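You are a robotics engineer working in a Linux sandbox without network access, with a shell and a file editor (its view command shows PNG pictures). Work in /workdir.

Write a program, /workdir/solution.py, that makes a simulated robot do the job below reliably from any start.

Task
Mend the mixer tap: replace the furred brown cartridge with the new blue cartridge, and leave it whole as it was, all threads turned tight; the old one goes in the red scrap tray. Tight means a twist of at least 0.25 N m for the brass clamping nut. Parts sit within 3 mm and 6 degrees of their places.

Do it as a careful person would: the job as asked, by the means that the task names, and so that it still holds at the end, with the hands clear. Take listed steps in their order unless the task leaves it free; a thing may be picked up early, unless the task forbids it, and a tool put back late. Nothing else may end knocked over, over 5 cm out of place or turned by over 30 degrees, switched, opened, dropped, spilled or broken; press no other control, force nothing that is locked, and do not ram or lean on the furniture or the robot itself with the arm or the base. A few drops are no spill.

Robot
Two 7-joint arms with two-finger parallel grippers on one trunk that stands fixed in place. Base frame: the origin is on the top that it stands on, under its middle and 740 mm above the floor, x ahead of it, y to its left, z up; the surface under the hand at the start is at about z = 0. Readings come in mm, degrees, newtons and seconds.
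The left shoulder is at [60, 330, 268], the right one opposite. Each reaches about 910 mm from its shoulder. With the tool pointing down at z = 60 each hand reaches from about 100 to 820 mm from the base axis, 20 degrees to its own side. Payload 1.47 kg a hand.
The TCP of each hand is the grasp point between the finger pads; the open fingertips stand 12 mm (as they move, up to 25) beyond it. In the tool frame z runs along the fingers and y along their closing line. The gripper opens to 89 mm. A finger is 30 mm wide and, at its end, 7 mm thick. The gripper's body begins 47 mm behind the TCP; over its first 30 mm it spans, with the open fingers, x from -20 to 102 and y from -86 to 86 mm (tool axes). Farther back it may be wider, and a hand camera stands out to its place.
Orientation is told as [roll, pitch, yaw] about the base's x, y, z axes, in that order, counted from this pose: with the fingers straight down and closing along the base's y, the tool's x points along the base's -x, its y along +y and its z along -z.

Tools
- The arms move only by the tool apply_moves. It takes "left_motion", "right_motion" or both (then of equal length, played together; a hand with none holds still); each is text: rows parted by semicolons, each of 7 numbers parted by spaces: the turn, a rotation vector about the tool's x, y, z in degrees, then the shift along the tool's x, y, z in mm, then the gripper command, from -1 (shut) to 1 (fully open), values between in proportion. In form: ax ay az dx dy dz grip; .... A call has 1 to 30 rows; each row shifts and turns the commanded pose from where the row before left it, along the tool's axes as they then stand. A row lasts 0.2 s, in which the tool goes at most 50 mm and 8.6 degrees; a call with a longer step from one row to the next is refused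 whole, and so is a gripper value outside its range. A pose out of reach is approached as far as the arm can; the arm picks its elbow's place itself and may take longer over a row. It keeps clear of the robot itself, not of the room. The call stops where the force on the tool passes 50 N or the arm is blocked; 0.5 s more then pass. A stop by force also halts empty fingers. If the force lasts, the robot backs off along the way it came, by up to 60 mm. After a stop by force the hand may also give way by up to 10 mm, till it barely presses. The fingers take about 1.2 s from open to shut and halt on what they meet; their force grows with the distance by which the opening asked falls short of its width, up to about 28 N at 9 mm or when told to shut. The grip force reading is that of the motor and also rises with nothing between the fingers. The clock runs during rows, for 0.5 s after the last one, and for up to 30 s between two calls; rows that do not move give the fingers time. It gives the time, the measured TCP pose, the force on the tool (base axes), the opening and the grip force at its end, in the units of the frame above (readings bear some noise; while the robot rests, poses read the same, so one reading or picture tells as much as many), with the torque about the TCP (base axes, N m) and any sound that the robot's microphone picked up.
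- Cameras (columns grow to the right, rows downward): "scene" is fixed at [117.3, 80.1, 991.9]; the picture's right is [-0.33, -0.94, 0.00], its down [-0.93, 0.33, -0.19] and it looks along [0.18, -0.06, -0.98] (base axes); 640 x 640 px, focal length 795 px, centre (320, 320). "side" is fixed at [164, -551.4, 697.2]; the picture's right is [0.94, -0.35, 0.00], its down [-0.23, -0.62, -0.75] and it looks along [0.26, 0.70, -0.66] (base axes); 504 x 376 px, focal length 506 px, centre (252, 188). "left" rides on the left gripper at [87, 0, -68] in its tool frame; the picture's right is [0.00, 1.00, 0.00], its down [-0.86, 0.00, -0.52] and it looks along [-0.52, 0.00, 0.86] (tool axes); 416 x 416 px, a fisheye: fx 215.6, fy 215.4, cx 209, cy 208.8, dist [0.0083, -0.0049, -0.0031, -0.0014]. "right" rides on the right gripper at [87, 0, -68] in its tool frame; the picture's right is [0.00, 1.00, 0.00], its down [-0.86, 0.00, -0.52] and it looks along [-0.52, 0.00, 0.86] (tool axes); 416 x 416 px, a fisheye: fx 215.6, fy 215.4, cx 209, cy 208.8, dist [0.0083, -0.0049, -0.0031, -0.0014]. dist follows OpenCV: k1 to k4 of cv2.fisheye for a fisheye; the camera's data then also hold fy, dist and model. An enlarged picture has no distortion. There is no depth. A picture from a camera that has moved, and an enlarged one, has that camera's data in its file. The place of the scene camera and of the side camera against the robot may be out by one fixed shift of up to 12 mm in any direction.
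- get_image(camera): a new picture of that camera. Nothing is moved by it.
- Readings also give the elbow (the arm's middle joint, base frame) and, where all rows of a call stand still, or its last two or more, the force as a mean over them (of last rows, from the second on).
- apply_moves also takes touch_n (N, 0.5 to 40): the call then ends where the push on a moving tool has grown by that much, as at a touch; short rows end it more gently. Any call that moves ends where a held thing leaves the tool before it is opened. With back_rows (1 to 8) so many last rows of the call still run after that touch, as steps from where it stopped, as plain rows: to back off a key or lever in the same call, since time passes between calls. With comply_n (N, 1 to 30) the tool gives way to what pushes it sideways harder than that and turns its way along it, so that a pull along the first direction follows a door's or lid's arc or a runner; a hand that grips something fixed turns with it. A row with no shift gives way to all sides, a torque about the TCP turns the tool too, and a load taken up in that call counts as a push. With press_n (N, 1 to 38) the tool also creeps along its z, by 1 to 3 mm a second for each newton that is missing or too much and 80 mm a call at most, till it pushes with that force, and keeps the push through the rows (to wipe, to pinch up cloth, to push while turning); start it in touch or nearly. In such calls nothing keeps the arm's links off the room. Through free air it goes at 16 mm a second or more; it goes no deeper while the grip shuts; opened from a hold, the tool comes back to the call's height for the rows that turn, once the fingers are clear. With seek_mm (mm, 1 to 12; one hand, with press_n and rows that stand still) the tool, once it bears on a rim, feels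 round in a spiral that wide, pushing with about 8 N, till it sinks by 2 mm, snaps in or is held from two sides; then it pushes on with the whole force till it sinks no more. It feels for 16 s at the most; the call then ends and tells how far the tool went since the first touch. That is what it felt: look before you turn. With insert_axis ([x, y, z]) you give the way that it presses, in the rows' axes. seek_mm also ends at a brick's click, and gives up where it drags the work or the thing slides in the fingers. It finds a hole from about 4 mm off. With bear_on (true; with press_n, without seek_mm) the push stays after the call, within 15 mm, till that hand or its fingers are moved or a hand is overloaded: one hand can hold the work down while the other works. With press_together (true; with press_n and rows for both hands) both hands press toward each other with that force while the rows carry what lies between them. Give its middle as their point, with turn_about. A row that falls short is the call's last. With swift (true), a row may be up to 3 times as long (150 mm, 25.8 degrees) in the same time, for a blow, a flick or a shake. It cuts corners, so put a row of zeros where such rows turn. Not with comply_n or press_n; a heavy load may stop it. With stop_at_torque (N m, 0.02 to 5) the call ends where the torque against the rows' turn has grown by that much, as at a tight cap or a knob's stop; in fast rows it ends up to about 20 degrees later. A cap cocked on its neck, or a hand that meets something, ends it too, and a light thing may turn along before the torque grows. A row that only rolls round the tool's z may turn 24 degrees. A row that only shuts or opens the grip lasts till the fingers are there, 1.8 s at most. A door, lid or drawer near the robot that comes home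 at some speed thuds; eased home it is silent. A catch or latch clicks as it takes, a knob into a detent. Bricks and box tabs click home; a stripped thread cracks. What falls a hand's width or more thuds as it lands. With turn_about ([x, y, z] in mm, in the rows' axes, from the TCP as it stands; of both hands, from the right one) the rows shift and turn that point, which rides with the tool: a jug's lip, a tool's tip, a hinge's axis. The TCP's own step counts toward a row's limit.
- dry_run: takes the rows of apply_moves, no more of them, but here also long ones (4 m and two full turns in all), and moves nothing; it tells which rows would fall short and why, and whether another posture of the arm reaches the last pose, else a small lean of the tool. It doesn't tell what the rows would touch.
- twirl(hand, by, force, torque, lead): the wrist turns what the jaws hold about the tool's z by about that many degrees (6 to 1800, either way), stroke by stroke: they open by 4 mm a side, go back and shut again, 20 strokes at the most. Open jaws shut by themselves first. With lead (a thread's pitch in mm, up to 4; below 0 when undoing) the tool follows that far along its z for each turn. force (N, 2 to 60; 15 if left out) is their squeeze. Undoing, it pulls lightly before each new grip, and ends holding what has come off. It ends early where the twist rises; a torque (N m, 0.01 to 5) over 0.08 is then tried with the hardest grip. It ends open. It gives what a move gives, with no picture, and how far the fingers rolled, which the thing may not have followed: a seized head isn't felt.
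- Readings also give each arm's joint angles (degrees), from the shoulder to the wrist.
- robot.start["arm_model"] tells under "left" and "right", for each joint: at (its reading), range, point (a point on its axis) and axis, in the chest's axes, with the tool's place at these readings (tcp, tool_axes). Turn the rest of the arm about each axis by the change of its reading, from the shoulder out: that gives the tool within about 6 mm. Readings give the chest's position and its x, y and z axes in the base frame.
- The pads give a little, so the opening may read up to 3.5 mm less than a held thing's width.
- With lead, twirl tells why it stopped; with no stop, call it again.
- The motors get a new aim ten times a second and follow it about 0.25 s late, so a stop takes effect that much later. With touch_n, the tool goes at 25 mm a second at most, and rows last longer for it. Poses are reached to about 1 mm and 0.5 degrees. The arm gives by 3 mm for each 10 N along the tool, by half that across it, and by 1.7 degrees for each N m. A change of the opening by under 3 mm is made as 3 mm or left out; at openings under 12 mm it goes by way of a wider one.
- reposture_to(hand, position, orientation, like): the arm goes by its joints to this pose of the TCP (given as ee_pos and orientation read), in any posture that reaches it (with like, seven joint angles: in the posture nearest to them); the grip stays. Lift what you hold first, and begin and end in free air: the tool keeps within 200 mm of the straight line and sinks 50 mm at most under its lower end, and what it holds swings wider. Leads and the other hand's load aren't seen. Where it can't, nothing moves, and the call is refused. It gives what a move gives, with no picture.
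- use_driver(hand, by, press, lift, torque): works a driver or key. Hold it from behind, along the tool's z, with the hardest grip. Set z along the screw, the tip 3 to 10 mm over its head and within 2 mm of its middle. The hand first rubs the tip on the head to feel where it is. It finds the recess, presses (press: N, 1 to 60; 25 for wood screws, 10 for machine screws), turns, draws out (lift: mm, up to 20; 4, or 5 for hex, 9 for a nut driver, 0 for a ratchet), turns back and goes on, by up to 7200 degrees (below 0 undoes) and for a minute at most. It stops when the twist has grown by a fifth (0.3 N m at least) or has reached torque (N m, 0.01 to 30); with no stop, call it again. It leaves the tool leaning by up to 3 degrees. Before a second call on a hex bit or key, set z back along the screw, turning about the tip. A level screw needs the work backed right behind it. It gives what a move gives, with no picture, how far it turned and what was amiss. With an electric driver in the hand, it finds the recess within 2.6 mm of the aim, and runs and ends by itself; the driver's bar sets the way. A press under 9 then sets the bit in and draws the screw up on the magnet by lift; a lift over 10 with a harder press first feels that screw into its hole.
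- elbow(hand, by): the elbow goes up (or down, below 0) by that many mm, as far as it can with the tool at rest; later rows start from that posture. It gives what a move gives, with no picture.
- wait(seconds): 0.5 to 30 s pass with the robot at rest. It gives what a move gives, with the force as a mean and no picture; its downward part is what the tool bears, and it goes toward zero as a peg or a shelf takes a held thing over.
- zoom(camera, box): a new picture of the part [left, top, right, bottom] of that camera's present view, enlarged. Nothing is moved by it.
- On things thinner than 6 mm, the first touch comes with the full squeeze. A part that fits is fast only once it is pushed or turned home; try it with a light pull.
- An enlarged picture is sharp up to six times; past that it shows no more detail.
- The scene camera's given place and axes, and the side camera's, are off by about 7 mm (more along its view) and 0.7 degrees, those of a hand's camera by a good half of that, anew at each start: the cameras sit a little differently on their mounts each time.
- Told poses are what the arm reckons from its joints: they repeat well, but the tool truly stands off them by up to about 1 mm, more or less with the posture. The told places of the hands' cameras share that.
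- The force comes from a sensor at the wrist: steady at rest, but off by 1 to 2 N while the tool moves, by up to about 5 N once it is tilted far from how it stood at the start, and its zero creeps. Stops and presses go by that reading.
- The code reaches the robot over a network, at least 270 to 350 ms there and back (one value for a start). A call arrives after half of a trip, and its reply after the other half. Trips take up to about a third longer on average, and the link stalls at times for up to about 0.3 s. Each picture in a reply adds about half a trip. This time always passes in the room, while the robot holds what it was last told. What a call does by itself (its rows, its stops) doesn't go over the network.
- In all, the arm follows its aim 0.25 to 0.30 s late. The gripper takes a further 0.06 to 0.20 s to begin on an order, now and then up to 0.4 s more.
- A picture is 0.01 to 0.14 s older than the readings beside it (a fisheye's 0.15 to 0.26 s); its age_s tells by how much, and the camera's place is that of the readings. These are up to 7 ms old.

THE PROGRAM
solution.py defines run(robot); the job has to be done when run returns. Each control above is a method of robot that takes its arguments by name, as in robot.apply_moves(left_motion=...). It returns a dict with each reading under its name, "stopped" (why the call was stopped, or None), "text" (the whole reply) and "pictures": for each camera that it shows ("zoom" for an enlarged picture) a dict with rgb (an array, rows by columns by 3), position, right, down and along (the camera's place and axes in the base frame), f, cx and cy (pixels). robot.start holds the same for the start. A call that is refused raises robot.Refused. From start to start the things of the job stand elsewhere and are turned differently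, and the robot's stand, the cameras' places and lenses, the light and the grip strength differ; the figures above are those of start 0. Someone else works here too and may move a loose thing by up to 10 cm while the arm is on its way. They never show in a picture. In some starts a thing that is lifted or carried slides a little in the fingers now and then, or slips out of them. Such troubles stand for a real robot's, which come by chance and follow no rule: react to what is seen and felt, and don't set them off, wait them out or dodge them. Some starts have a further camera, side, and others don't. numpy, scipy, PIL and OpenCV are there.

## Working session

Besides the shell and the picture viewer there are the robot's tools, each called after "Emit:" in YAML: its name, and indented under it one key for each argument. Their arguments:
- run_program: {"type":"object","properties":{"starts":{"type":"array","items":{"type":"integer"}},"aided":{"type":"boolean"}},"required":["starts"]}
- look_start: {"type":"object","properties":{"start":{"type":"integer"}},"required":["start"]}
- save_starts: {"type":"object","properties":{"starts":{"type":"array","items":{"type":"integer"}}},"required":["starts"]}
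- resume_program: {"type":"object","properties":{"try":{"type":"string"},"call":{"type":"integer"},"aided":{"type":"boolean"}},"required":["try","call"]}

Start 0 reads:
t: 0.0
left_ee_pos: [374.3, 272.7, 408.8]
left_orientation: [0.0, -0.1, 0.0]
left_force: [0.0, 0.0, 0.0]
left_ft_torque: [0.0, 0.0, 0.0]
left_finger_gap: 88.7
left_finger_force: 0.0
left_joint angles: [70.9, -40.3, -36.2, 112.2, -22.9, 101.1, -142.9]
left_elbow: [37.9, 489.0, 518.9]
right_ee_pos: [315.8, -49.3, 400.2]
right_orientation: [-0.2, 0.0, 0.1]
right_force: [0.0, 0.0, 0.0]
right_ft_torque: [0.0, 0.0, 0.0]
right_finger_gap: 88.7
right_finger_force: 0.0
right_joint angles: [42.5, -17.3, 4.2, 106.1, 1.1, 91.2, -133.6]
right_elbow: [29.9, -352.1, 563.1]
chest position: [-0.0, -0.0, 267.9]
chest axes: [[1.0, 0.0, 0.0], [0.0, 1.0, 0.0], [0.0, 0.0, 1.0]]
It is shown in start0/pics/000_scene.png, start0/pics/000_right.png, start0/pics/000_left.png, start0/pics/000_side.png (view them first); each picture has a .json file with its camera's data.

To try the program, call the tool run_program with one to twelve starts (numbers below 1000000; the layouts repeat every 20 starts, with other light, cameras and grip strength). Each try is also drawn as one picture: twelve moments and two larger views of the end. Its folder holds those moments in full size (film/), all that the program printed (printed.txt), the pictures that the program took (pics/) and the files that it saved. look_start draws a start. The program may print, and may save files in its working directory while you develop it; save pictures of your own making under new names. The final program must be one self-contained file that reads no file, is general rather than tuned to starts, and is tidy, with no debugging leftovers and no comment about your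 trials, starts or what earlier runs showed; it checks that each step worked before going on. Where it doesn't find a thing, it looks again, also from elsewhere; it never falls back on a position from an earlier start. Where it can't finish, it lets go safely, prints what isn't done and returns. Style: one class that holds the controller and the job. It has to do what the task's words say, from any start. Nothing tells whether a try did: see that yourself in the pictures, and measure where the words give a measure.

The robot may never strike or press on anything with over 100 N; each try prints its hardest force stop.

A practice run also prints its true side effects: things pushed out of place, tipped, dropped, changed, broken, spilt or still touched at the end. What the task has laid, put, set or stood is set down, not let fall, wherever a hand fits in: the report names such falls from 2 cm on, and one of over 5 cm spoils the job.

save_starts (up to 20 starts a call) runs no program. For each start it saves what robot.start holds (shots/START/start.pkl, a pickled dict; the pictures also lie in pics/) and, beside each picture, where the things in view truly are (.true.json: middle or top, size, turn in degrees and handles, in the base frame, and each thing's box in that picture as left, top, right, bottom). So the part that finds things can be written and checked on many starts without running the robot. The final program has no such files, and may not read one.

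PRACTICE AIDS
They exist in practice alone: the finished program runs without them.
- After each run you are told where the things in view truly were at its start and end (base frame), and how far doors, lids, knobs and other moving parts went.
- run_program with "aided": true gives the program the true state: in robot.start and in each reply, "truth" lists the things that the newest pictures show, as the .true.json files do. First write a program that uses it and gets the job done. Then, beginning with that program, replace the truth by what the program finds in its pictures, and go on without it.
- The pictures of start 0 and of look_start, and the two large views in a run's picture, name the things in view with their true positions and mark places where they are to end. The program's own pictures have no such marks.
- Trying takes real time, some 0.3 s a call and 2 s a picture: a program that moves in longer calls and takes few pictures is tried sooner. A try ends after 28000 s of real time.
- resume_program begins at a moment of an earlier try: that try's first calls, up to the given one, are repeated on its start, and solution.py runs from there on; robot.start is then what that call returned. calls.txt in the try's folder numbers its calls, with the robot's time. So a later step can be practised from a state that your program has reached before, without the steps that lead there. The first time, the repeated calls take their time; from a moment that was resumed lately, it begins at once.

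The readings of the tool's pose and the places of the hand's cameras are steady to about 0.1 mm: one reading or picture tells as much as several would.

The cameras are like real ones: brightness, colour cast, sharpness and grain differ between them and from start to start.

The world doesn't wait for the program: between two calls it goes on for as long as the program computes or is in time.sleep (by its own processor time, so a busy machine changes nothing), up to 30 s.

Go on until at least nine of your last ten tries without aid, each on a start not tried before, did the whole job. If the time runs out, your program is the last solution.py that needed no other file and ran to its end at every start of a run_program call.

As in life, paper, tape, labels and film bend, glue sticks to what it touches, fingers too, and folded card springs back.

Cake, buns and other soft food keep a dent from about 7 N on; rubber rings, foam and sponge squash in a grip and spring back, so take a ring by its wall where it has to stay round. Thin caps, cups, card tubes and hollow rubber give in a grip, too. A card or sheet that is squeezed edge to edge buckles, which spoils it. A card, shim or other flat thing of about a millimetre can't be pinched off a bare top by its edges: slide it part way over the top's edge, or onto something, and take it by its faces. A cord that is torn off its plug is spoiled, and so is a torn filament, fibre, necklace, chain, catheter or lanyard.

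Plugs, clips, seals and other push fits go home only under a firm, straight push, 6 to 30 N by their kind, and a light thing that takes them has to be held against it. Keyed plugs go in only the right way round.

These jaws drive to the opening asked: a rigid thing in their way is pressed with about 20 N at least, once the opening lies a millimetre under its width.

```bash
cd /workdir; ls -laR . | head -50; cat start0/pics/*.json; nproc; free -g; python3 -V; pip list 2>/dev/null | head -80
```

```text
.:
total 16
drwxr-xr-x  4 agent agent 4096 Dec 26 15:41 .
drwxr-xr-x 22 root  root  4096 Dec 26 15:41 ..
drwxr-xr-x  2 agent agent 4096 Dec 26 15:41 pics
drwxr-xr-x  3 agent agent 4096 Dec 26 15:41 start0

./pics:
total 8
drwxr-xr-x 2 agent agent 4096 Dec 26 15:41 .
drwxr-xr-x 4 agent agent 4096 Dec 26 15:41 ..

./start0:
total 12
drwxr-xr-x 3 agent agent 4096 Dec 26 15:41 .
drwxr-xr-x 4 agent agent 4096 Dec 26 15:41 ..
drwxr-xr-x 2 agent agent 4096 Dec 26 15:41 pics

./start0/pics:
total 1368
drwxr-xr-x 2 agent agent   4096 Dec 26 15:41 .
drwxr-xr-x 3 agent agent   4096 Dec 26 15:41 ..
-rw-r--r-- 1 agent agent    270 Jan  1  1970 000_left.json
-rw-r--r-- 1 agent agent 231107 Jan  1  1970 000_left.png
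-rw-r--r-- 1 agent agent    271 Jan  1  1970 000_right.json
-rw-r--r-- 1 agent agent 235837 Jan  1  1970 000_right.png
-rw-r--r-- 1 agent agent    195 Jan  1  1970 000_scene.json
-rw-r--r-- 1 agent agent 607453 Jan  1  1970 000_scene.png
-rw-r--r-- 1 agent agent    196 Jan  1  1970 000_side.json
-rw-r--r-- 1 agent agent 292989 Jan  1  1970 000_side.png
{"position": [287.8, 272.3, 476.6], "right": [-0.0004, 1.0, 0.0004], "down": [0.8545, 0.0002, 0.5194], "along": [0.5194, 0.0005, -0.8545], "f": 215.6, "cx": 209.0, "cy": 208.8, "fy": 215.4, "dist": [0.0083, -0.0049, -0.0031, -0.0014], "model": "fisheye", "age_s": 0.214}{"position": [228.8, -48.9, 467.7], "right": [-0.0009, 1.0, -0.0032], "down": [0.8556, 0.0024, 0.5176], "along": [0.5176, -0.0024, -0.8556], "f": 215.6, "cx": 209.0, "cy": 208.8, "fy": 215.4, "dist": [0.0083, -0.0049, -0.0031, -0.0014], "model": "fisheye", "age_s": 0.18}{"position": [117.3, 80.1, 991.9], "right": [-0.3333, -0.9428, 0.0], "down": [-0.9264, 0.3275, -0.1858], "along": [0.1752, -0.0619, -0.9826], "f": 794.9, "cx": 320.0, "cy": 320.0, "age_s": 0.072}{"position": [164.0, -551.4, 697.2], "right": [0.9376, -0.3478, 0.0], "down": [-0.2293, -0.6182, -0.7518], "along": [0.2615, 0.7049, -0.6594], "f": 505.5, "cx": 252.0, "cy": 188.0, "age_s": 0.077}2
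               total        used        free      shared  buff/cache   available
Mem:               3           0           3           0           0           3
Swap:              0           0           0
Python 3.13.15
```

View /workdir/start0/pics/000_scene.png

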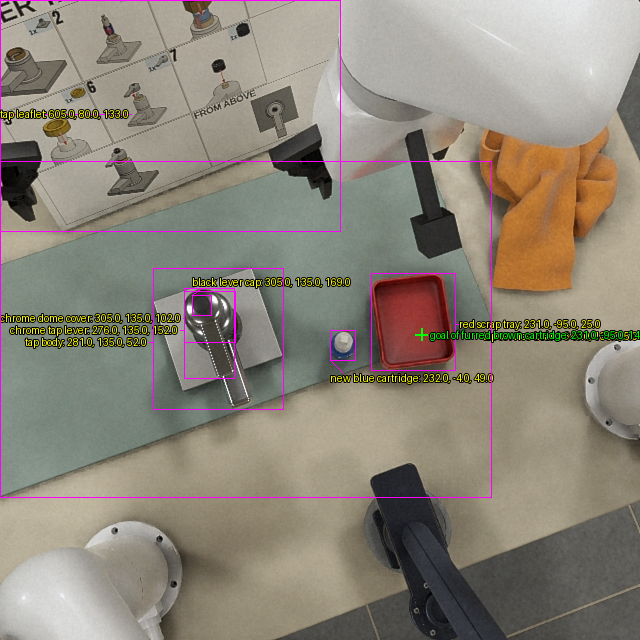

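View /workdir/start0/pics/000_right.png

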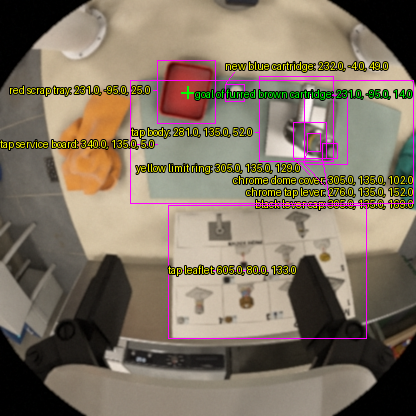

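View /workdir/start0/pics/000_left.png

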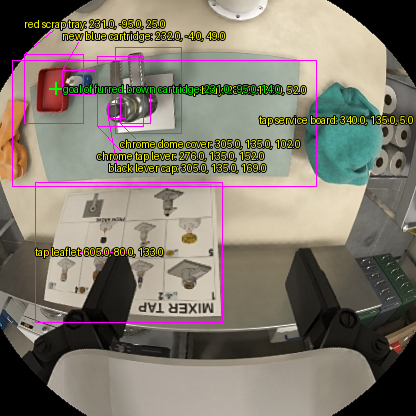

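View /workdir/start0/pics/000_side.png

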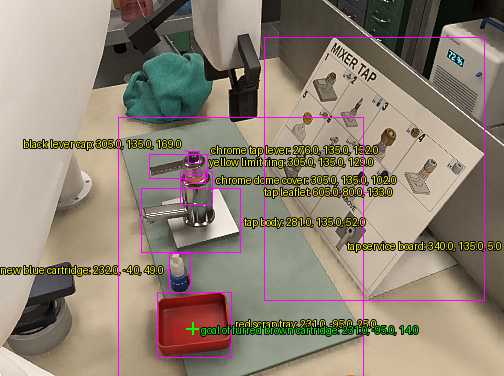

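Emit:
save_starts:
  starts: [0,1,2,3,4,5,6,7,8,9,10,11,12,13,14,15,16,17,18,19]

```text
shots/0: start.pkl, pics/000_scene.true.json, pics/000_right.true.json, pics/000_left.true.json, pics/000_side.true.json
shots/1: start.pkl, pics/000_scene.true.json, pics/000_right.true.json, pics/000_left.true.json, pics/000_side.true.json
shots/2: start.pkl, pics/000_scene.true.json, pics/000_right.true.json, pics/000_left.true.json, pics/000_side.true.json
shots/3: start.pkl, pics/000_scene.true.json, pics/000_right.true.json, pics/000_left.true.json, pics/000_side.true.json
shots/4: start.pkl, pics/000_scene.true.json, pics/000_right.true.json, pics/000_left.true.json, pics/000_side.true.json
shots/5: start.pkl, pics/000_scene.true.json, pics/000_right.true.json, pics/000_left.true.json, pics/000_side.true.json
shots/6: start.pkl, pics/000_scene.true.json, pics/000_right.true.json, pics/000_left.true.json, pics/000_side.true.json
shots/7: start.pkl, pics/000_scene.true.json, pics/000_right.true.json, pics/000_left.true.json, pics/000_side.true.json
shots/8: start.pkl, pics/000_scene.true.json, pics/000_right.true.json, pics/000_left.true.json, pics/000_side.true.json
shots/9: start.pkl, pics/000_scene.true.json, pics/000_right.true.json, pics/000_left.true.json, pics/000_side.true.json
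shots/10: start.pkl, pics/000_scene.true.json, pics/000_right.true.json, pics/000_left.true.json, pics/000_side.true.json
shots/11: start.pkl, pics/000_scene.true.json, pics/000_right.true.json, pics/000_left.true.json, pics/000_side.true.json
shots/12: start.pkl, pics/000_scene.true.json, pics/000_right.true.json, pics/000_left.true.json, pics/000_side.true.json
shots/13: start.pkl, pics/000_scene.true.json, pics/000_right.true.json, pics/000_left.true.json, pics/000_side.true.json
shots/14: start.pkl, pics/000_scene.true.json, pics/000_right.true.json, pics/000_left.true.json, pics/000_side.true.json
shots/15: start.pkl, pics/000_scene.true.json, pics/000_right.true.json, pics/000_left.true.json, pics/000_side.true.json
shots/16: start.pkl, pics/000_scene.true.json, pics/000_right.true.json, pics/000_left.true.json, pics/000_side.true.json
shots/17: start.pkl, pics/000_scene.true.json, pics/000_right.true.json, pics/000_left.true.json, pics/000_side.true.json
shots/18: start.pkl, pics/000_scene.true.json, pics/000_right.true.json, pics/000_left.true.json, pics/000_side.true.json
shots/19: start.pkl, pics/000_scene.true.json, pics/000_right.true.json, pics/000_left.true.json, pics/000_side.true.json
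```

```bash
cd /workdir; ls shots shots/0 shots/0/pics; cat shots/0/pics/*scene.true.json; python3 -c "
import cv2, scipy, numpy, PIL; print(cv2.__version__, scipy.__version__, numpy.__version__, PIL.__version__)"
```

```text
shots:
0
1
10
11
12
13
14
15
16
17
18
19
2
3
4
5
6
7
8
9

shots/0:
pics
start.pkl

shots/0/pics:
000_left.json
000_left.png
000_left.true.json
000_right.json
000_right.png
000_right.true.json
000_scene.json
000_scene.png
000_scene.true.json
000_side.json
000_side.png
000_side.true.json
{"time_s": 0.0, "things": [{"name": "new blue cartridge", "centre": [232.0, -4.0, 49.0], "size": [30.0, 33.0, 78.0], "yaw": 57.0, "tilt": 0, "foot_top_z": [10.0, 89.0], "box": [330, 330, 355, 360]}, {"name": "yellow limit ring", "centre": [305.0, 135.0, 129.0], "size": [36.0, 36.0, 12.0], "yaw": -90.0, "tilt": 0, "foot_top_z": [123.0, 135.0]}, {"name": "chrome dome cover", "centre": [305.0, 135.0, 102.0], "size": [55.0, 55.0, 40.0], "yaw": -90.0, "tilt": 0, "foot_top_z": [82.0, 123.0], "box": [184, 291, 235, 342]}, {"name": "chrome tap lever", "centre": [276.0, 135.0, 152.0], "size": [42.0, 99.0, 31.0], "yaw": -90.0, "tilt": 0, "foot_top_z": [137.0, 168.0], "box": [184, 288, 234, 378]}, {"name": "black lever cap", "centre": [305.0, 135.0, 169.0], "size": [19.0, 19.0, 14.0], "yaw": -90.0, "tilt": 0, "foot_top_z": [162.0, 176.0], "box": [192, 295, 211, 315]}, {"name": "red scrap tray", "top": [231.0, -95.0, 14.0], "size": [104.0, 84.0], "yaw": 168.0}, {"name": "red scrap tray", "centre": [231.0, -95.0, 25.0], "size": [110.0, 90.0, 30.0], "yaw": 168.0, "tilt": 0, "foot_top_z": [10.0, 40.0], "box": [371, 273, 455, 370]}, {"name": "tap body", "centre": [281.0, 135.0, 52.0], "size": [130.0, 167.0, 84.0], "yaw": -90.0, "tilt": 0, "foot_top_z": [10.0, 94.0], "box": [153, 268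, 283, 409]}, {"name": "tap service board", "centre": [340.0, 135.0, 5.0], "size": [660.0, 280.0, 10.0], "yaw": -90.0, "tilt": 0, "foot_top_z": [0.0, 10.0], "box": [0, 161, 491, 497]}, {"name": "tap leaflet", "centre": [605.0, 80.0, 133.0], "size": [420.0, 193.0, 265.0], "yaw": -87.0, "tilt": 0, "foot_top_z": [0.0, 265.0], "box": [0, 0, 340, 231]}]}4.12.0 1.16.1 2.3.5 12.3.0
```

```bash
cd /workdir; cat > tools_mont.py <<'E'
import cv2, numpy as np, sys
def mont(files, cols, size, out, labels=None):
    ims=[]
    for i,f in enumerate(files):
        im=cv2.imread(f) if isinstance(f,str) else f
        if im is None: im=np.zeros((size,size,3),np.uint8)
        s=size/max(im.shape[:2]); im=cv2.resize(im,None,fx=s,fy=s,interpolation=cv2.INTER_AREA if s<1 else cv2.INTER_CUBIC)
        c=np.zeros((size,size,3),np.uint8); c[:im.shape[0],:im.shape[1]]=im[:size,:size]
        lab=labels[i] if labels else (f[-28:] if isinstance(f,str) else str(i))
        cv2.putText(c,lab,(3,14),0,0.45,(0,0,0),3);cv2.putText(c,lab,(3,14),0,0.45,(0,255,255),1)
        ims.append(c)
    while len(ims)%cols: ims.append(np.zeros((size,size,3),np.uint8))
    cv2.imwrite(out,np.vstack([np.hstack(ims[i:i+cols]) for i in range(0,len(ims),cols)]))
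if __name__=='__main__':
    mont(sys.argv[4:],int(sys.argv[2]),int(sys.argv[3]),sys.argv[1])
E
mkdir -p v; python3 tools_mont.py v/a.png 5 400 $(for i in $(seq 0 19); do echo shots/$i/pics/000_scene.png; done)
python3 - <<'E'
import json,pickle,glob,numpy as np
for s in range(20):
    d=pickle.load(open(f'shots/{s}/start.pkl','rb'))
    th={}
    for f in glob.glob(f'shots/{s}/pics/*.true.json'):
        for t in json.load(open(f))['things']:
            if 'centre' in t: th[t['name']]=t
    print(s, list(d['pictures']), np.round(d['left_ee_pos']),np.round(d['right_ee_pos']), d['chest position'] if 'chest position' in d else '')
    print('   ',' | '.join(f"{n.split()[-1] if n.split()[-1]!='cartridge' else n[:5]} {t['centre']} y{t['yaw']}".replace('.0','') for n,t in sorted(th.items())))
d=pickle.load(open(f'shots/0/start.pkl','rb'))
print({k:v for k,v in d.items() if k!='pictures'})
E
```

```text
0 ['scene', 'right', 'left', 'side'] [374. 273. 409.] [316. -49. 400.] [-0.0, -0.0, 267.9]
    cap [305, 135, 169] y-90 | cover [305, 135, 102] y-90 | lever [276, 135, 152] y-90 | new b [232, -4, 49] y57 | tray [231, -95, 25] y168 | body [281, 135, 52] y-90 | leaflet [605, 80, 133] y-87 | board [340, 135, 5] y-90 | ring [305, 135, 129] y-90
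1 ['scene', 'right', 'left', 'side'] [382. 262. 387.] [383. -86. 346.] [-0.1, 0.1, 268.1]Traceback (most recent call last):
  File "<stdin>", line 9, in <module>
  File "<stdin>", line 9, in <genexpr>
KeyError: 'yaw'
```

View /workdir/v/a.png

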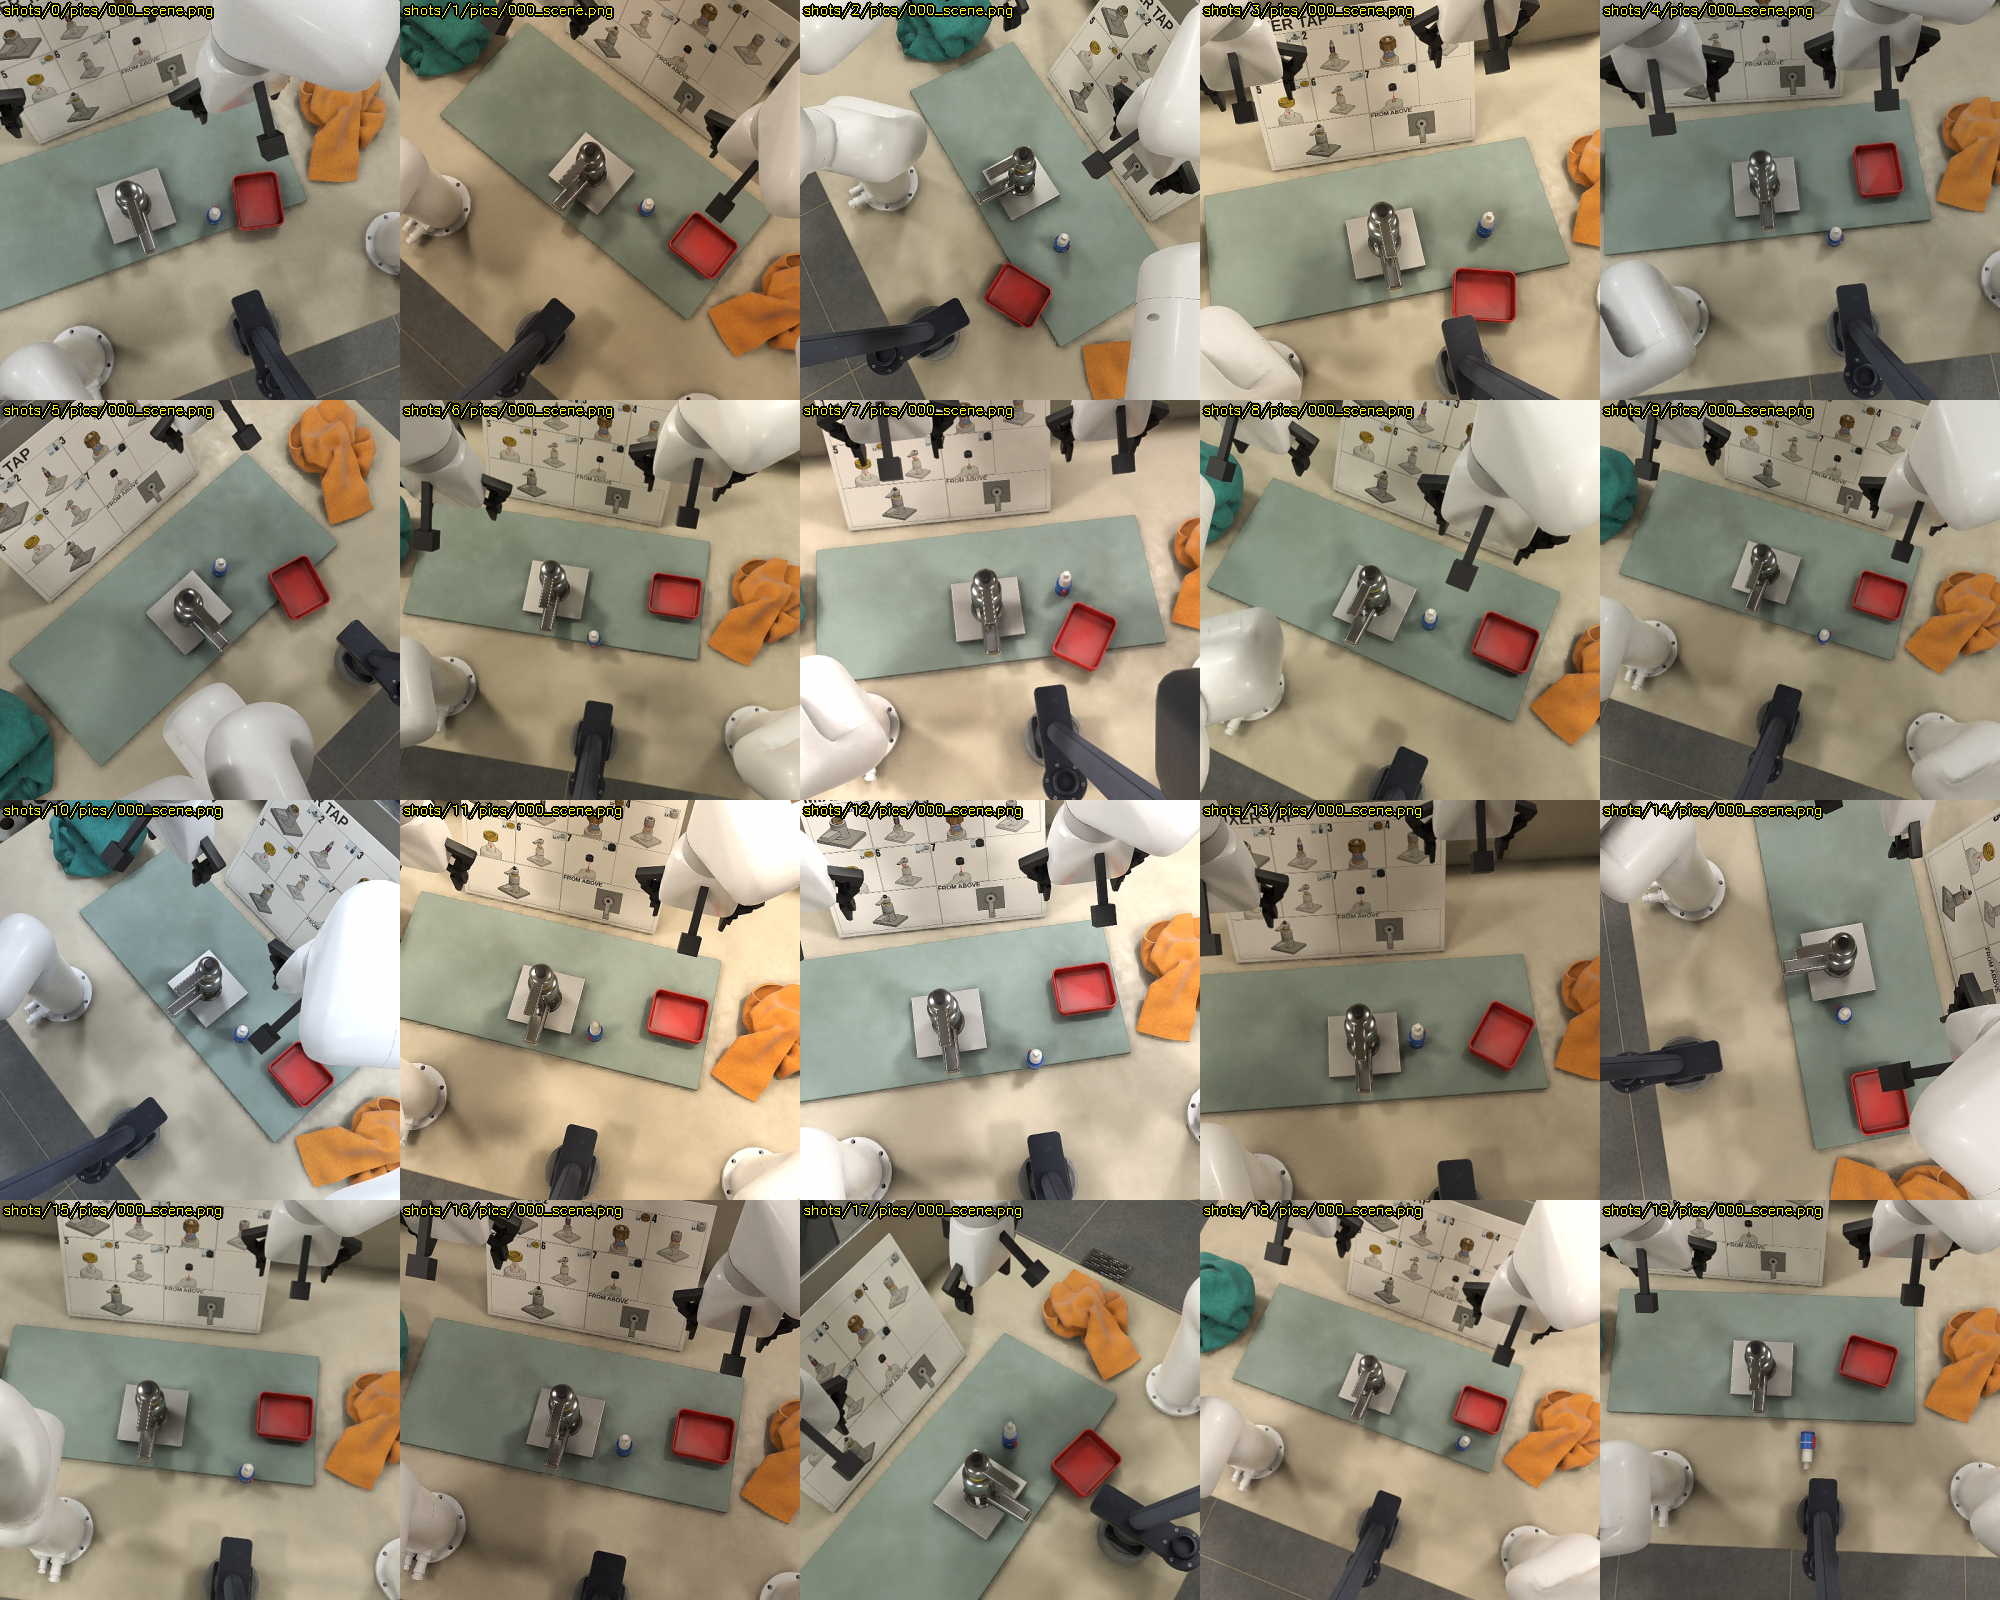

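```bash
cd /workdir; python3 - <<'E'
import json,pickle,glob,numpy as np
for s in range(20):
    d=pickle.load(open(f'shots/{s}/start.pkl','rb'))
    th={}
    for f in glob.glob(f'shots/{s}/pics/*.true.json'):
        for t in json.load(open(f))['things']:
            if 'centre' in t: th[t['name']]=t
    print(s, list(d['pictures'])[3:], np.round(d['left_ee_pos']),np.round(d['right_ee_pos']), d['chest position'] if 'chest position' in d else '')
    print('   ',' | '.join(f"{n.split()[-1] if n.split()[-1]!='cartridge' else n[:5]} {t['centre']} y{t.get('yaw')} {'t%s'%t['tilt'] if t.get('tilt') else ''}".replace('.0','') for n,t in sorted(th.items()) if n.split()[-1] not in('cover',)))
d=pickle.load(open(f'shots/0/start.pkl','rb'))
print({k:v for k,v in d.items() if k!='pictures'})
print(open('shots/19/pics/000_scene.true.json').read()[:400])
print(open('shots/1/pics/000_scene.true.json').read())
E
```

```text
0 ['side'] [374. 273. 409.] [316. -49. 400.] [-0.0, -0.0, 267.9]
    cap [305, 135, 169] y-90  | lever [276, 135, 152] y-90  | new b [232, -4, 49] y57  | tray [231, -95, 25] y168  | body [281, 135, 52] y-90  | leaflet [605, 80, 133] y-87  | board [340, 135, 5] y-90  | ring [305, 135, 129] y-90 
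1 ['side'] [382. 262. 387.] [383. -86. 346.] [-0.1, 0.1, 268.1]
    cap [305, 135, 169] y-90  | lever [276, 135, 152] y-90  | new b [317, 5, 49] y-132  | towel [342, -319, 23] yNone  | tray [330, -127, 25] y-90  | body [281, 135, 52] y-90  | leaflet [615, 181, 133] y-90  | board [340, 135, 5] y-90  | ring [305, 135, 129] y-90 
2 ['side'] [370. 395. 319.] [391.  26. 362.] [-0.2, -0.1, 268.1]
    cap [305, 185, 169] y-90  | lever [276, 185, 152] y-90  | new b [308, 26, 49] y30  | tray [179, -19, 23] y-62 t7 | body [281, 185, 52] y-90  | leaflet [598, 186, 133] y-90  | board [340, 185, 5] y-90  | t-shirt [361, 644, 46] yNone  | ring [305, 185, 129] y-90 
3 ['side'] [398. 236. 338.] [384. -74. 369.] [-0.1, -0.1, 267.7]
    cap [255, 85, 169] y-90  | lever [226, 85, 152] y-90  | new b [245, -106, 49] y60  | tray [119, -68, 22] y75 t7 | body [231, 85, 52] y-90  | leaflet [549, 64, 133] y-92  | board [290, 85, 5] y-90  | t-shirt [311, 544, 46] yNone  | ring [255, 85, 129] y-90 
4 ['side'] [314. 234. 395.] [320. -27. 391.] [-0.0, 0.0, 268.1]
    cap [305, 135, 169] y-90  | lever [276, 135, 152] y-90  | new b [182, 7, 39] y-13  | tray [312, -99, 25] y180  | body [281, 135, 52] y-90  | leaflet [609, 151, 133] y-92  | board [340, 135, 5] y-90  | ring [305, 135, 129] y-90 
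5 ['side'] [209. 701. 411.] [463.  16. 357.] [-0.0, -0.1, 267.9]
    cap [305, 185, 169] y-90  | lever [276, 185, 152] y-90  | new b [328, 78, 49] y58  | tray [190, -11, 24] y166 t8 | body [281, 185, 52] y-90  | leaflet [612, 169, 133] y-90  | board [340, 185, 5] y-90  | t-shirt [361, 644, 46] yNone  | ring [305, 185, 129] y-90 
6 ['side'] [306. 244. 406.] [384. -72. 414.] [-0.0, 0.0, 268.1]
    cap [305, 135, 169] y-90  | lever [276, 135, 152] y-90  | new b [204, 34, 49] y-83  | tray [330, -127, 25] y-90  | body [281, 135, 52] y-90  | leaflet [607, 130, 133] y-93  | board [340, 135, 5] y-90  | ring [305, 135, 129] y-90 
7 ['side'] [346. 182. 406.] [ 377. -106.  325.] [0.0, -0.2, 268.2]
    cap [255, 85, 169] y-90  | lever [226, 85, 152] y-90  | new b [278, -66, 49] y-102  | towel [292, -369, 23] yNone  | tray [174, -88, 25] y-33  | body [231, 85, 52] y-90  | leaflet [562, 137, 133] y-91  | board [290, 85, 5] y-90  | ring [255, 85, 129] y-90 
8 ['side'] [361. 359. 338.] [320.  24. 414.] [-0.1, -0.0, 267.8]
    cap [305, 185, 169] y-90  | lever [276, 185, 152] y-90  | new b [313, 71, 49] y96  | tray [330, -77, 25] y-90  | body [281, 185, 52] y-90  | leaflet [605, 175, 133] y-90  | board [340, 185, 5] y-90  | t-shirt [361, 644, 46] yNone  | ring [305, 185, 129] y-90 
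9 ['side'] [375. 271. 368.] [379. -98. 343.] [-0.2, -0.0, 268.0]
    cap [305, 135, 169] y-90  | lever [276, 135, 152] y-90  | new b [202, -35, 49] y48  | towel [342, -319, 23] yNone  | tray [330, -127, 25] y-90  | body [281, 135, 52] y-90  | leaflet [597, 104, 133] y-91  | board [340, 135, 5] y-90  | ring [305, 135, 129] y-90 
10 ['side'] [322. 224. 416.] [316. -50. 380.] [-0.1, 0.1, 268.1]
    cap [305, 135, 169] y-90  | lever [276, 135, 152] y-90  | new b [292, 13, 49] y122  | towel [342, -319, 23] yNone  | tray [330, -127, 25] y-90  | body [281, 135, 52] y-90  | leaflet [603, 108, 133] y-90  | board [340, 135, 5] y-90  | ring [305, 135, 129] y-90 
11 ['side'] [352. 301. 351.] [384. -81. 349.] [-0.0, -0.1, 267.8]
    cap [305, 135, 169] y-90  | lever [276, 135, 152] y-90  | new b [258, 25, 49] y-117  | towel [342, -319, 23] yNone  | tray [330, -127, 25] y-90  | body [281, 135, 52] y-90  | leaflet [599, 165, 133] y-90  | board [340, 135, 5] y-90  | t-shirt [361, 594, 46] yNone  | ring [305, 135, 129] y-90 
12 ['side'] [375. 271. 378.] [381. -90. 345.] [0.1, -0.1, 268.0]
    cap [305, 135, 169] y-90  | lever [276, 135, 152] y-90  | new b [210, -12, 49] y117  | towel [342, -320, 23] yNone  | tray [330, -127, 25] y-90  | body [281, 135, 52] y-90  | leaflet [607, 120, 133] y-92  | board [340, 135, 5] y-90  | ring [305, 135, 129] y-90 
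13 ['side'] [367. 283. 368.] [462. -38. 362.] [0.1, 0.1, 267.9]
    cap [305, 135, 169] y-90  | lever [276, 135, 152] y-90  | new b [307, 35, 49] y30  | tray [300, -120, 25] y-34  | body [281, 135, 52] y-90  | leaflet [598, 172, 133] y-90  | board [340, 135, 5] y-90  | t-shirt [361, 594, 46] yNone  | ring [305, 135, 129] y-90 
14 ['side'] [385. 257. 327.] [385. -71. 406.] [0.1, -0.0, 268.1]
    cap [305, 135, 169] y-90  | lever [276, 135, 152] y-90  | new b [294, 36, 49] y-153  | tray [330, -127, 25] y-90  | body [281, 135, 52] y-90  | leaflet [610, 104, 133] y-89  | board [340, 135, 5] y-90  | t-shirt [361, 594, 46] yNone  | ring [305, 135, 129] y-90 
15 ['side'] [238. 688. 405.] [462. -35. 347.] [0.3, -0.0, 267.9]
    cap [305, 185, 169] y-90  | lever [276, 185, 152] y-90  | new b [203, -11, 49] y-46  | towel [342, -270, 23] yNone  | tray [330, -77, 25] y-90  | body [281, 185, 52] y-90  | leaflet [615, 197, 133] y-89  | board [340, 185, 5] y-90  | t-shirt [361, 644, 46] yNone  | ring [305, 185, 129] y-90 
16 ['side'] [377. 269. 419.] [379. -98. 330.] [0.1, -0.1, 268.0]
    cap [305, 135, 169] y-90  | lever [276, 135, 152] y-90  | new b [279, 16, 49] y100  | towel [342, -319, 23] yNone  | tray [330, -127, 25] y-90  | body [281, 135, 52] y-90  | leaflet [610, 150, 133] y-90  | board [340, 135, 5] y-90  | ring [305, 135, 129] y-90 
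17 ['side'] [389. 249. 328.] [ 376. -108.  322.] [0.2, -0.0, 267.9]
    cap [255, 85, 169] y-90  | lever [226, 85, 152] y-90  | new b [269, -32, 49] y-108  | towel [292, -369, 23] yNone  | tray [127, -73, 22] y-100 t8 | body [231, 85, 52] y-90  | leaflet [557, 58, 133] y-89  | board [290, 85, 5] y-90  | t-shirt [311, 544, 46] yNone  | ring [255, 85, 129] y-90 
18 ['side'] [394. 243. 414.] [381. -93. 369.] [0.1, 0.2, 268.1]
    cap [305, 135, 169] y-90  | lever [276, 135, 152] y-90  | new b [241, -113, 49] y75  | towel [342, -320, 23] yNone  | tray [330, -127, 25] y-90  | body [281, 135, 52] y-90  | leaflet [605, 79, 133] y-92  | board [340, 135, 5] y-90  | ring [305, 135, 129] y-90 
19 ['side'] [383. 259. 341.] [382. -88. 402.] [-0.0, 0.0, 267.8]
    cap [305, 135, 169] y-90  | lever [276, 135, 152] y-90  | new b [132, 31, 16] y90 t90 | towel [342, -320, 23] yNone  | tray [326, -91, 25] y-105  | body [281, 135, 52] y-90  | leaflet [608, 218, 133] y-93  | board [340, 135, 5] y-90  | t-shirt [361, 594, 46] yNone  | ring [305, 135, 129] y-90 
{'stopped': None, 'text': 't: 0.0\nleft_ee_pos: [374.3, 272.7, 408.8]\nleft_orientation: [0.0, -0.1, 0.0]\nleft_force: [0.0, 0.0, 0.0]\nleft_ft_torque: [0.0, 0.0, 0.0]\nleft_finger_gap: 88.7\nleft_finger_force: 0.0\nleft_joint angles: [70.9, -40.3, -36.2, 112.2, -22.9, 101.1, -142.9]\nleft_elbow: [37.9, 489.0, 518.9]\nright_ee_pos: [315.8, -49.3, 400.2]\nright_orientation: [-0.2, 0.0, 0.1]\nright_force: [0.0, 0.0, 0.0]\nright_ft_torque: [0.0, 0.0, 0.0]\nright_finger_gap: 88.7\nright_finger_force: 0.0\nright_joint angles: [42.5, -17.3, 4.2, 106.1, 1.1, 91.2, -133.6]\nright_elbow: [29.9, -352.1, 563.1]\nchest position: [-0.0, -0.0, 267.9]\nchest axes: [[1.0, 0.0, 0.0], [0.0, 1.0, 0.0], [0.0, 0.0, 1.0]]', 't': 0.0, 'left_ee_pos': [374.3,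 272.7, 408.8], 'left_orientation': [0.0, -0.1, 0.0], 'left_force': [0.0, 0.0, 0.0], 'left_ft_torque': [0.0, 0.0, 0.0], 'left_finger_gap': 88.7, 'left_finger_force': 0.0, 'left_joint angles': [70.9, -40.3, -36.2, 112.2, -22.9, 101.1, -142.9], 'left_elbow': [37.9, 489.0, 518.9], 'right_ee_pos': [315.8, -49.3, 400.2], 'right_orientation': [-0.2, 0.0, 0.1], 'right_force': [0.0, 0.0, 0.0], 'right_ft_torque': [0.0, 0.0, 0.0], 'right_finger_gap': 88.7, 'right_finger_force': 0.0, 'right_joint angles': [42.5, -17.3, 4.2, 106.1, 1.1, 91.2, -133.6], 'right_elbow': [29.9, -352.1, 563.1], 'chest position': [-0.0, -0.0, 267.9], 'chest axes': [[1.0, 0.0, 0.0], [0.0, 1.0, 0.0], [0.0, 0.0, 1.0]], 'arm_model': {'left': {'at': [70.93, -40.27, -36.19, 112.2, -22.94, 101.11, -142.92], 'range': [[-175.0, 175.0], [-116.0, 118.0], [-175.0, 175.0], [-3.0, 181.0], [-175.0, 175.0], [-95.0, 178.0], [-175.0, 175.0]], 'point': [[60.0, 330.0, 0.0], [60.0, 330.0, 0.0], [-1.9, 509.0, 223.6], [38.0, 488.6, 251.0], [313.1, 318.6, 387.7], [313.1, 318.6, 387.7], [374.0, 272.7, 290.9]], 'axis': [[0.0, 0.0, -1.0], [0.9451, 0.3267, 0.0], [0.2112, -0.611, -0.763], [0.6156, 0.6895, -0.3817], [-0.7828, 0.591, -0.1948], [0.6025, 0.7981, 0.0006], [-0.0021, 0.0008, 1.0]], 'slides': [False, False, False, False, False, False, False], 'tcp': [374.3, 272.6, 141.1], 'tool_axes': [[-1.0, -0.0005, -0.0021], [-0.0005, 1.0, -0.0008], [0.0021, -0.0008, -1.0]]}, 'right': {'at': [42.47, -17.25, 4.22, 106.12, 1.1, 91.24, -133.58], 'range': [[-175.0, 175.0], [-116.0, 118.0], [-175.0, 175.0], [-3.0, 181.0], [-175.0, 175.0], [-95.0, 178.0], [-175.0, 175.0]], 'point': [[60.0, -330.0, 0.0], [60.0, -330.0, 0.0], [-4.1, -388.7, 279.9], [30.2, -352.1, 295.4], [263.6, -103.5, 379.3], [263.6, -103.5, 379.3], [315.9, -48.7, 282.1]], 'axis':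 [[0.0, 0.0, 1.0], [-0.6752, 0.7377, 0.0], [-0.2188, -0.2003, 0.955], [-0.7251, 0.6882, -0.0218], [0.688, 0.7255, 0.019], [-0.7256, 0.6881, -0.0027], [0.0, -0.0038, -1.0]], 'slides': [False, False, False, False, False, False, False], 'tcp': [315.9, -49.3, 132.3], 'tool_axes': [[-1.0, -0.0016, 0.0], [-0.0016, 1.0, -0.0038], [0.0, -0.0038, -1.0]]}}}
{"time_s": 0.0, "things": [{"name": "new blue cartridge", "centre": [132.0, 31.0, 16.0], "size": [30.0, 33.0, 78.0], "yaw": 90.0, "tilt": 90, "foot_top_z": [-6.0, 37.0], "box": [320, 370, 345, 432]}, {"name": "yellow limit ring", "centre": [305.0, 135.0, 129.0], "size": [36.0, 36.0, 12.0], "yaw": -90.0, "tilt": 0, "foot_top_z": [123.0, 135.0]}, {"name": "chrome dome cover", "centre": [305.0, 135.0
{"time_s": 0.0, "things": [{"name": "new blue cartridge", "centre": [317.0, 5.0, 49.0], "size": [30.0, 33.0, 78.0], "yaw": -132.0, "tilt": 0, "foot_top_z": [10.0, 89.0], "box": [379, 317, 408, 347]}, {"name": "yellow limit ring", "centre": [305.0, 135.0, 129.0], "size": [36.0, 36.0, 12.0], "yaw": -90.0, "tilt": 0, "foot_top_z": [123.0, 135.0]}, {"name": "chrome dome cover", "centre": [305.0, 135.0, 102.0], "size": [55.0, 55.0, 40.0], "yaw": -90.0, "tilt": 0, "foot_top_z": [82.0, 123.0], "box": [281, 241, 329, 286]}, {"name": "chrome tap lever", "centre": [276.0, 135.0, 152.0], "size": [42.0, 99.0, 31.0], "yaw": -90.0, "tilt": 0, "foot_top_z": [137.0, 168.0], "box": [253, 227, 324, 303]}, {"name": "black lever cap", "centre": [305.0, 135.0, 169.0], "size": [19.0, 19.0, 14.0], "yaw": -90.0, "tilt": 0, "foot_top_z": [162.0, 176.0], "box": [295, 232, 313, 252]}, {"name": "red scrap tray", "top": [330.0, -127.0, 14.0], "size": [104.0, 84.0], "yaw": -90.0}, {"name": "red scrap tray", "centre": [330.0, -127.0, 25.0], "size": [110.0, 90.0, 30.0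], "yaw": -90.0, "tilt": 0, "foot_top_z": [10.0, 40.0], "box": [429, 339, 541, 447]}, {"name": "tap body", "centre": [281.0, 135.0, 52.0], "size": [130.0, 167.0, 84.0], "yaw": -90.0, "tilt": 0, "foot_top_z": [10.0, 94.0], "box": [237, 211, 376, 346]}, {"name": "tap leaflet", "centre": [615.0, 181.0, 133.0], "size": [420.0, 193.0, 265.0], "yaw": -90.0, "tilt": 0, "foot_top_z": [0.0, 265.0], "box": [263, 0, 640, 225]}, {"name": "orange towel", "centre": [342.0, -319.0, 23.0], "corners": [[205.0, -308.0, 3.0], [451.0, -435.0, 11.0], [446.0, -294.0, 23.0], [242.0, -215.0, 3.0]], "top_z": 72.0, "own_corners": [[318.0, -363.0, 3.0], [451.0, -435.0, 11.0], [455.0, -369.0, 25.0], [205.0, -308.0, 3.0]], "lies_open": 0.26, "box": [493, 404, 640, 572]}, {"name": "tap service board", "centre": [340.0, 135.0, 5.0], "size": [660.0, 280.0, 10.0], "yaw": -90.0, "tilt": 0, "foot_top_z": [0.0, 10.0], "box": [63, 36, 594, 513]}]}
```

```bash
cd /workdir; cat > base.py <<'E'
import numpy as np, cv2, pickle, math
from scipy.spatial.transform import Rotation as Rot

R0 = np.diag([-1.0, 1.0, -1.0])
def ori2R(o): return Rot.from_euler('xyz', o, degrees=True).as_matrix() @ R0
def R2ori(R): return Rot.from_matrix(R @ R0).as_euler('xyz', degrees=True)

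class B:
    def __init__(s, robot):
        s.r = robot; s.last = robot.start; s.n = 0
        s.grip = {h: min(1.0, s.last[h+'_finger_gap']/44.5-1) for h in ('left','right')}
    def pose(s, h): return np.array(s.last[h+'_ee_pos'], float), ori2R(s.last[h+'_orientation'])
    def call(s, name, **k):
        r = getattr(s.r, name)(**k)
        if 'left_ee_pos' in r: s.last = r
        return r
    def show(s, h, tag=''):
        l = s.last
        print(tag, 't', l['t'], 'pos', l[h+'_ee_pos'], 'ori', l[h+'_orientation'], 'F', l[h+'_force'], 'T', l[h+'_ft_torque'], 'gap', l[h+'_finger_gap'], 'ff', l[h+'_finger_force'], 'j', l[h+'_joint angles'], 'stop', l['stopped'])
    def rows(s, h, p, R, step=45, astep=8, grip=None):
        p0, Ra = s.pose(h)
        rv = Rot.from_matrix(Ra.T @ R).as_rotvec(degrees=True)
        n = max(1, int(np.ceil(max(np.linalg.norm(p-p0)/step, np.linalg.norm(rv)/astep))))
        out = []; Rc = Ra
        if grip is not None: s.grip[h] = grip
        for i in range(n):
            d = Rc.T @ ((p-p0)/n)
            out.append(list(rv/n)+list(d)+[s.grip[h]])
            Rc = Rc @ Rot.from_rotvec(rv/n, degrees=True).as_matrix()
        return out
    def send(s, h, rows, **k):
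        r = None
        for i in range(0, len(rows), 30):
            r = s.call('apply_moves', **{h+'_motion': '; '.join(' '.join('%.3f' % v for v in row) for row in rows[i:i+30])}, **k)
            if r['stopped']: break
        return r
    def go(s, h, p, ori=None, step=45, astep=8, grip=None, **k):
        R = s.pose(h)[1] if ori is None else (ori2R(ori) if np.ndim(ori) == 1 else ori)
        return s.send(h, s.rows(h, np.array(p, float), R, step, astep, grip), **k)
    def jaws(s, h, gap):
        s.grip[h] = float(np.clip(gap/44.5-1, -1, 1))
        return s.send(h, [[0]*6+[s.grip[h]]])
    def save(s, pic, name):
        cv2.imwrite(name+'.png', pic['rgb'][..., ::-1])
        pickle.dump(pic, open(name+'.pkl', 'wb'))
    def img(s, cam, name=None):
        r = s.call('get_image', camera=cam); pic = r['pictures'][cam]
        if name: s.save(pic, name)
        return pic
    def zoom(s, cam, box, name=None):
        r = s.call('zoom', camera=cam, box=[int(round(b)) for b in box]); pic = r['pictures']['zoom']
        if name: s.save(pic, name)
        return pic
    def zoomat(s, cam, P, half, name=None):
        pic = s.cam(cam)
        u = proj(pic, P)
        return s.zoom(cam, [u[0]-half, u[1]-half, u[0]+half, u[1]+half], name)
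    def cam(s, cam):
        pic = dict(s.r.start['pictures'][cam])
        if cam in ('left', 'right'):
            p0 = np.array(s.r.start[cam+'_ee_pos']); Ra = ori2R(s.r.start[cam+'_orientation'])
            p, R = s.pose(cam)
            M = R @ Ra.T
            pic['position'] = p + M @ (np.array(pic['position'])-p0)
            for k in ('right', 'down', 'along'): pic[k] = M @ np.array(pic[k])
        return pic

def proj(pic, P):
    P = np.asarray(P, float) - np.asarray(pic['position'])
    x, y, z = P @ np.asarray(pic['right']), P @ np.asarray(pic['down']), P @ np.asarray(pic['along'])
    if pic.get('model') == 'fisheye':
        r = np.hypot(x, y); th = np.arctan2(r, z); k = pic['dist']
        td = th*(1+k[0]*th**2+k[1]*th**4+k[2]*th**6+k[3]*th**8); sc = td/np.maximum(r, 1e-9)
        return np.stack([pic['cx']+pic['f']*x*sc, pic['cy']+pic['fy']*y*sc], -1)
    return np.stack([pic['cx']+pic['f']*x/z, pic['cy']+pic.get('fy', pic['f'])*y/z], -1)
E
cat > mk.sh <<'E'
#!/bin/bash
cat /workdir/base.py "$1" > /workdir/solution.py
E
chmod +x mk.sh
cat > e1.py <<'E'
def run(robot):
    b = B(robot)
    b.zoom('side', [270,30,490,250], 'leaf_side')
    b.zoom('side', [130,140,250,260], 'tap_side')
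    b.zoom('side', [150,240,210,300], 'cart_side')
    r=b.go('right', [330,-250,400], [0,0,0]); b.show('right'); print(r['text']); print(r['pictures'].keys())
    b.go('left', [500,80,330], [0,0,0]); b.show('left')
    b.go('left', [500,80,330], [0,-30,0]); b.show('left')
    b.img('left','l1')
    z=b.zoomat('left',[605,80,133],140,'leaf0'); print({k:v for k,v in z.items() if k!='rgb'}, z['rgb'].shape)
    i=0
    for y in (220,130,30,-60):
        for x,zz in ((640,190),(580,110)):
            b.zoomat('left',[x,y,zz],42,'leaf_%d'%i); i+=1
    b.zoomat('left',[540,160,45],42,'leaf_8')
    b.zoomat('left',[540,-30,45],42,'leaf_9')
E
./mk.sh e1.py
```

```text
(no output)
```

Emit:
run_program:
  starts: [0]
  aided: true

```text
start 0: the program ran to its end; ended at 14 s after 18 calls; force stops 0; side effects: none; picture: runs/002_start0/film.png
truly, at the start (base frame, mm): new blue cartridge middle [232.0, -4.0, 49.0], turned 57.0 degrees; yellow limit ring middle [305.0, 135.0, 129.0], turned -90.0 degrees; chrome dome cover middle [305.0, 135.0, 102.0], turned -90.0 degrees; chrome tap lever middle [276.0, 135.0, 152.0], turned -90.0 degrees; black lever cap middle [305.0, 135.0, 169.0], turned -90.0 degrees; red scrap tray top [231.0, -95.0, 14.0], turned 168.0 degrees; red scrap tray middle [231.0, -95.0, 25.0], turned 168.0 degrees; tap body middle [281.0, 135.0, 52.0], turned -90.0 degrees; tap service board middle [340.0, 135.0, 5.0], turned -90.0 degrees; tap leaflet middle [605.0, 80.0, 133.0], turned -87.0 degrees
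truly, at the end (base frame, mm): new blue cartridge middle [232.0, -4.0, 49.0], turned 57.0 degrees; yellow limit ring middle [305.0, 135.0, 129.0], turned -90.0 degrees; chrome dome cover middle [305.0, 135.0, 102.0], turned -90.0 degrees; chrome tap lever middle [276.0, 135.0, 152.0], turned -90.0 degrees; black lever cap middle [305.0, 135.0, 169.0], turned -90.0 degrees; red scrap tray top [231.0, -95.0, 14.0], turned 168.0 degrees; tap leaflet middle [605.0, 80.0, 133.0], turned -87.0 degrees; tap body middle [281.0, 135.0, 52.0], turned -90.0 degrees; tap service board middle [340.0, 135.0, 5.0], turned -90.0 degrees; orange towel middle [342.0, -320.0, 23.0], its own corners [[318.0, -364.0, 3.0], [451.0, -435.0, 11.0], [455.0, -369.0, 25.0], [205.0, -308.0, 3.0]], 26% lying open; red scrap tray middle [231.0, -95.0, 25.0], turned 168.0 degrees
 t 3.5 pos [329.9, -250.3, 399.9] ori [-0.1, 0.1, 0.0] F [-0.2, 0.1, -0.1] T [-0.01, -0.01, 0.0] gap 88.7 ff 0.1 j [36.0, -36.7, -11.9, 119.9, -7.2, 96.3, -154.4] stop None
t: 3.5
left_ee_pos: [374.3, 272.7, 408.8]
left_orientation: [-0.1, -0.1, 0.0]
left_force: [-0.1, 0.0, 0.1]
left_ft_torque: [0.0, -0.01, 0.0]
left_finger_gap: 88.7
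left_finger_force: 0.0
left_joint angles: [70.9, -40.3, -36.2, 112.2, -22.9, 101.1, -142.9]
left_elbow: [37.9, 489.0, 518.9]
right_ee_pos: [329.9, -250.3, 399.9]
right_orientation: [-0.1, 0.1, 0.0]
right_force: [-0.2, 0.1, -0.1]
right_ft_torque: [-0.01, -0.01, 0.0]
right_finger_gap: 88.7
right_finger_force: 0.1
right_joint angles: [36.0, -36.7, -11.9, 119.9, -7.2, 96.3, -154.4]
right_elbow: [-42.1, -418.0, 534.1]
right joints allow a turn about the tool's z of: [360.0, -100.0]
chest position: [-0.0, -0.0, 267.9]
chest axes: [[1.0, -0.0001, 0.0], [0.0001, 1.0, 0.0], [0.0, 0.0, 1.0]]
dict_keys([])
 t 5.6 pos [500.0, 81.0, 329.9] ori [0.2, 0.0, 0.1] F [0.0, 0.4, 0.0] T [-0.07, 0.01, -0.02] gap 88.7 ff 0.0 j [80.0, 8.8, -55.0, 93.7, 7.1, 81.3, -155.7] stop None
 t 7.3 pos [499.4, 79.0, 330.1] ori [-0.2, -29.7, -0.1] F [0.1, 0.2, 0.0] T [-0.03, 0.03, -0.02] gap 88.7 ff 0.1 j [84.7, -17.9, -43.5, 121.6, -39.3, 53.5, -121.1] stop None
{'position': array([391.5,  79.5, 346.4]), 'right': array([ 0.0029,  1.    , -0.0016]), 'down': array([0.4876, 0.    , 0.8731]), 'along': array([ 0.8731, -0.0033, -0.4876]), 'f': 97.0, 'cx': 207.8, 'cy': 207.8, 'age_s': 0.24} (416, 416, 3)
```

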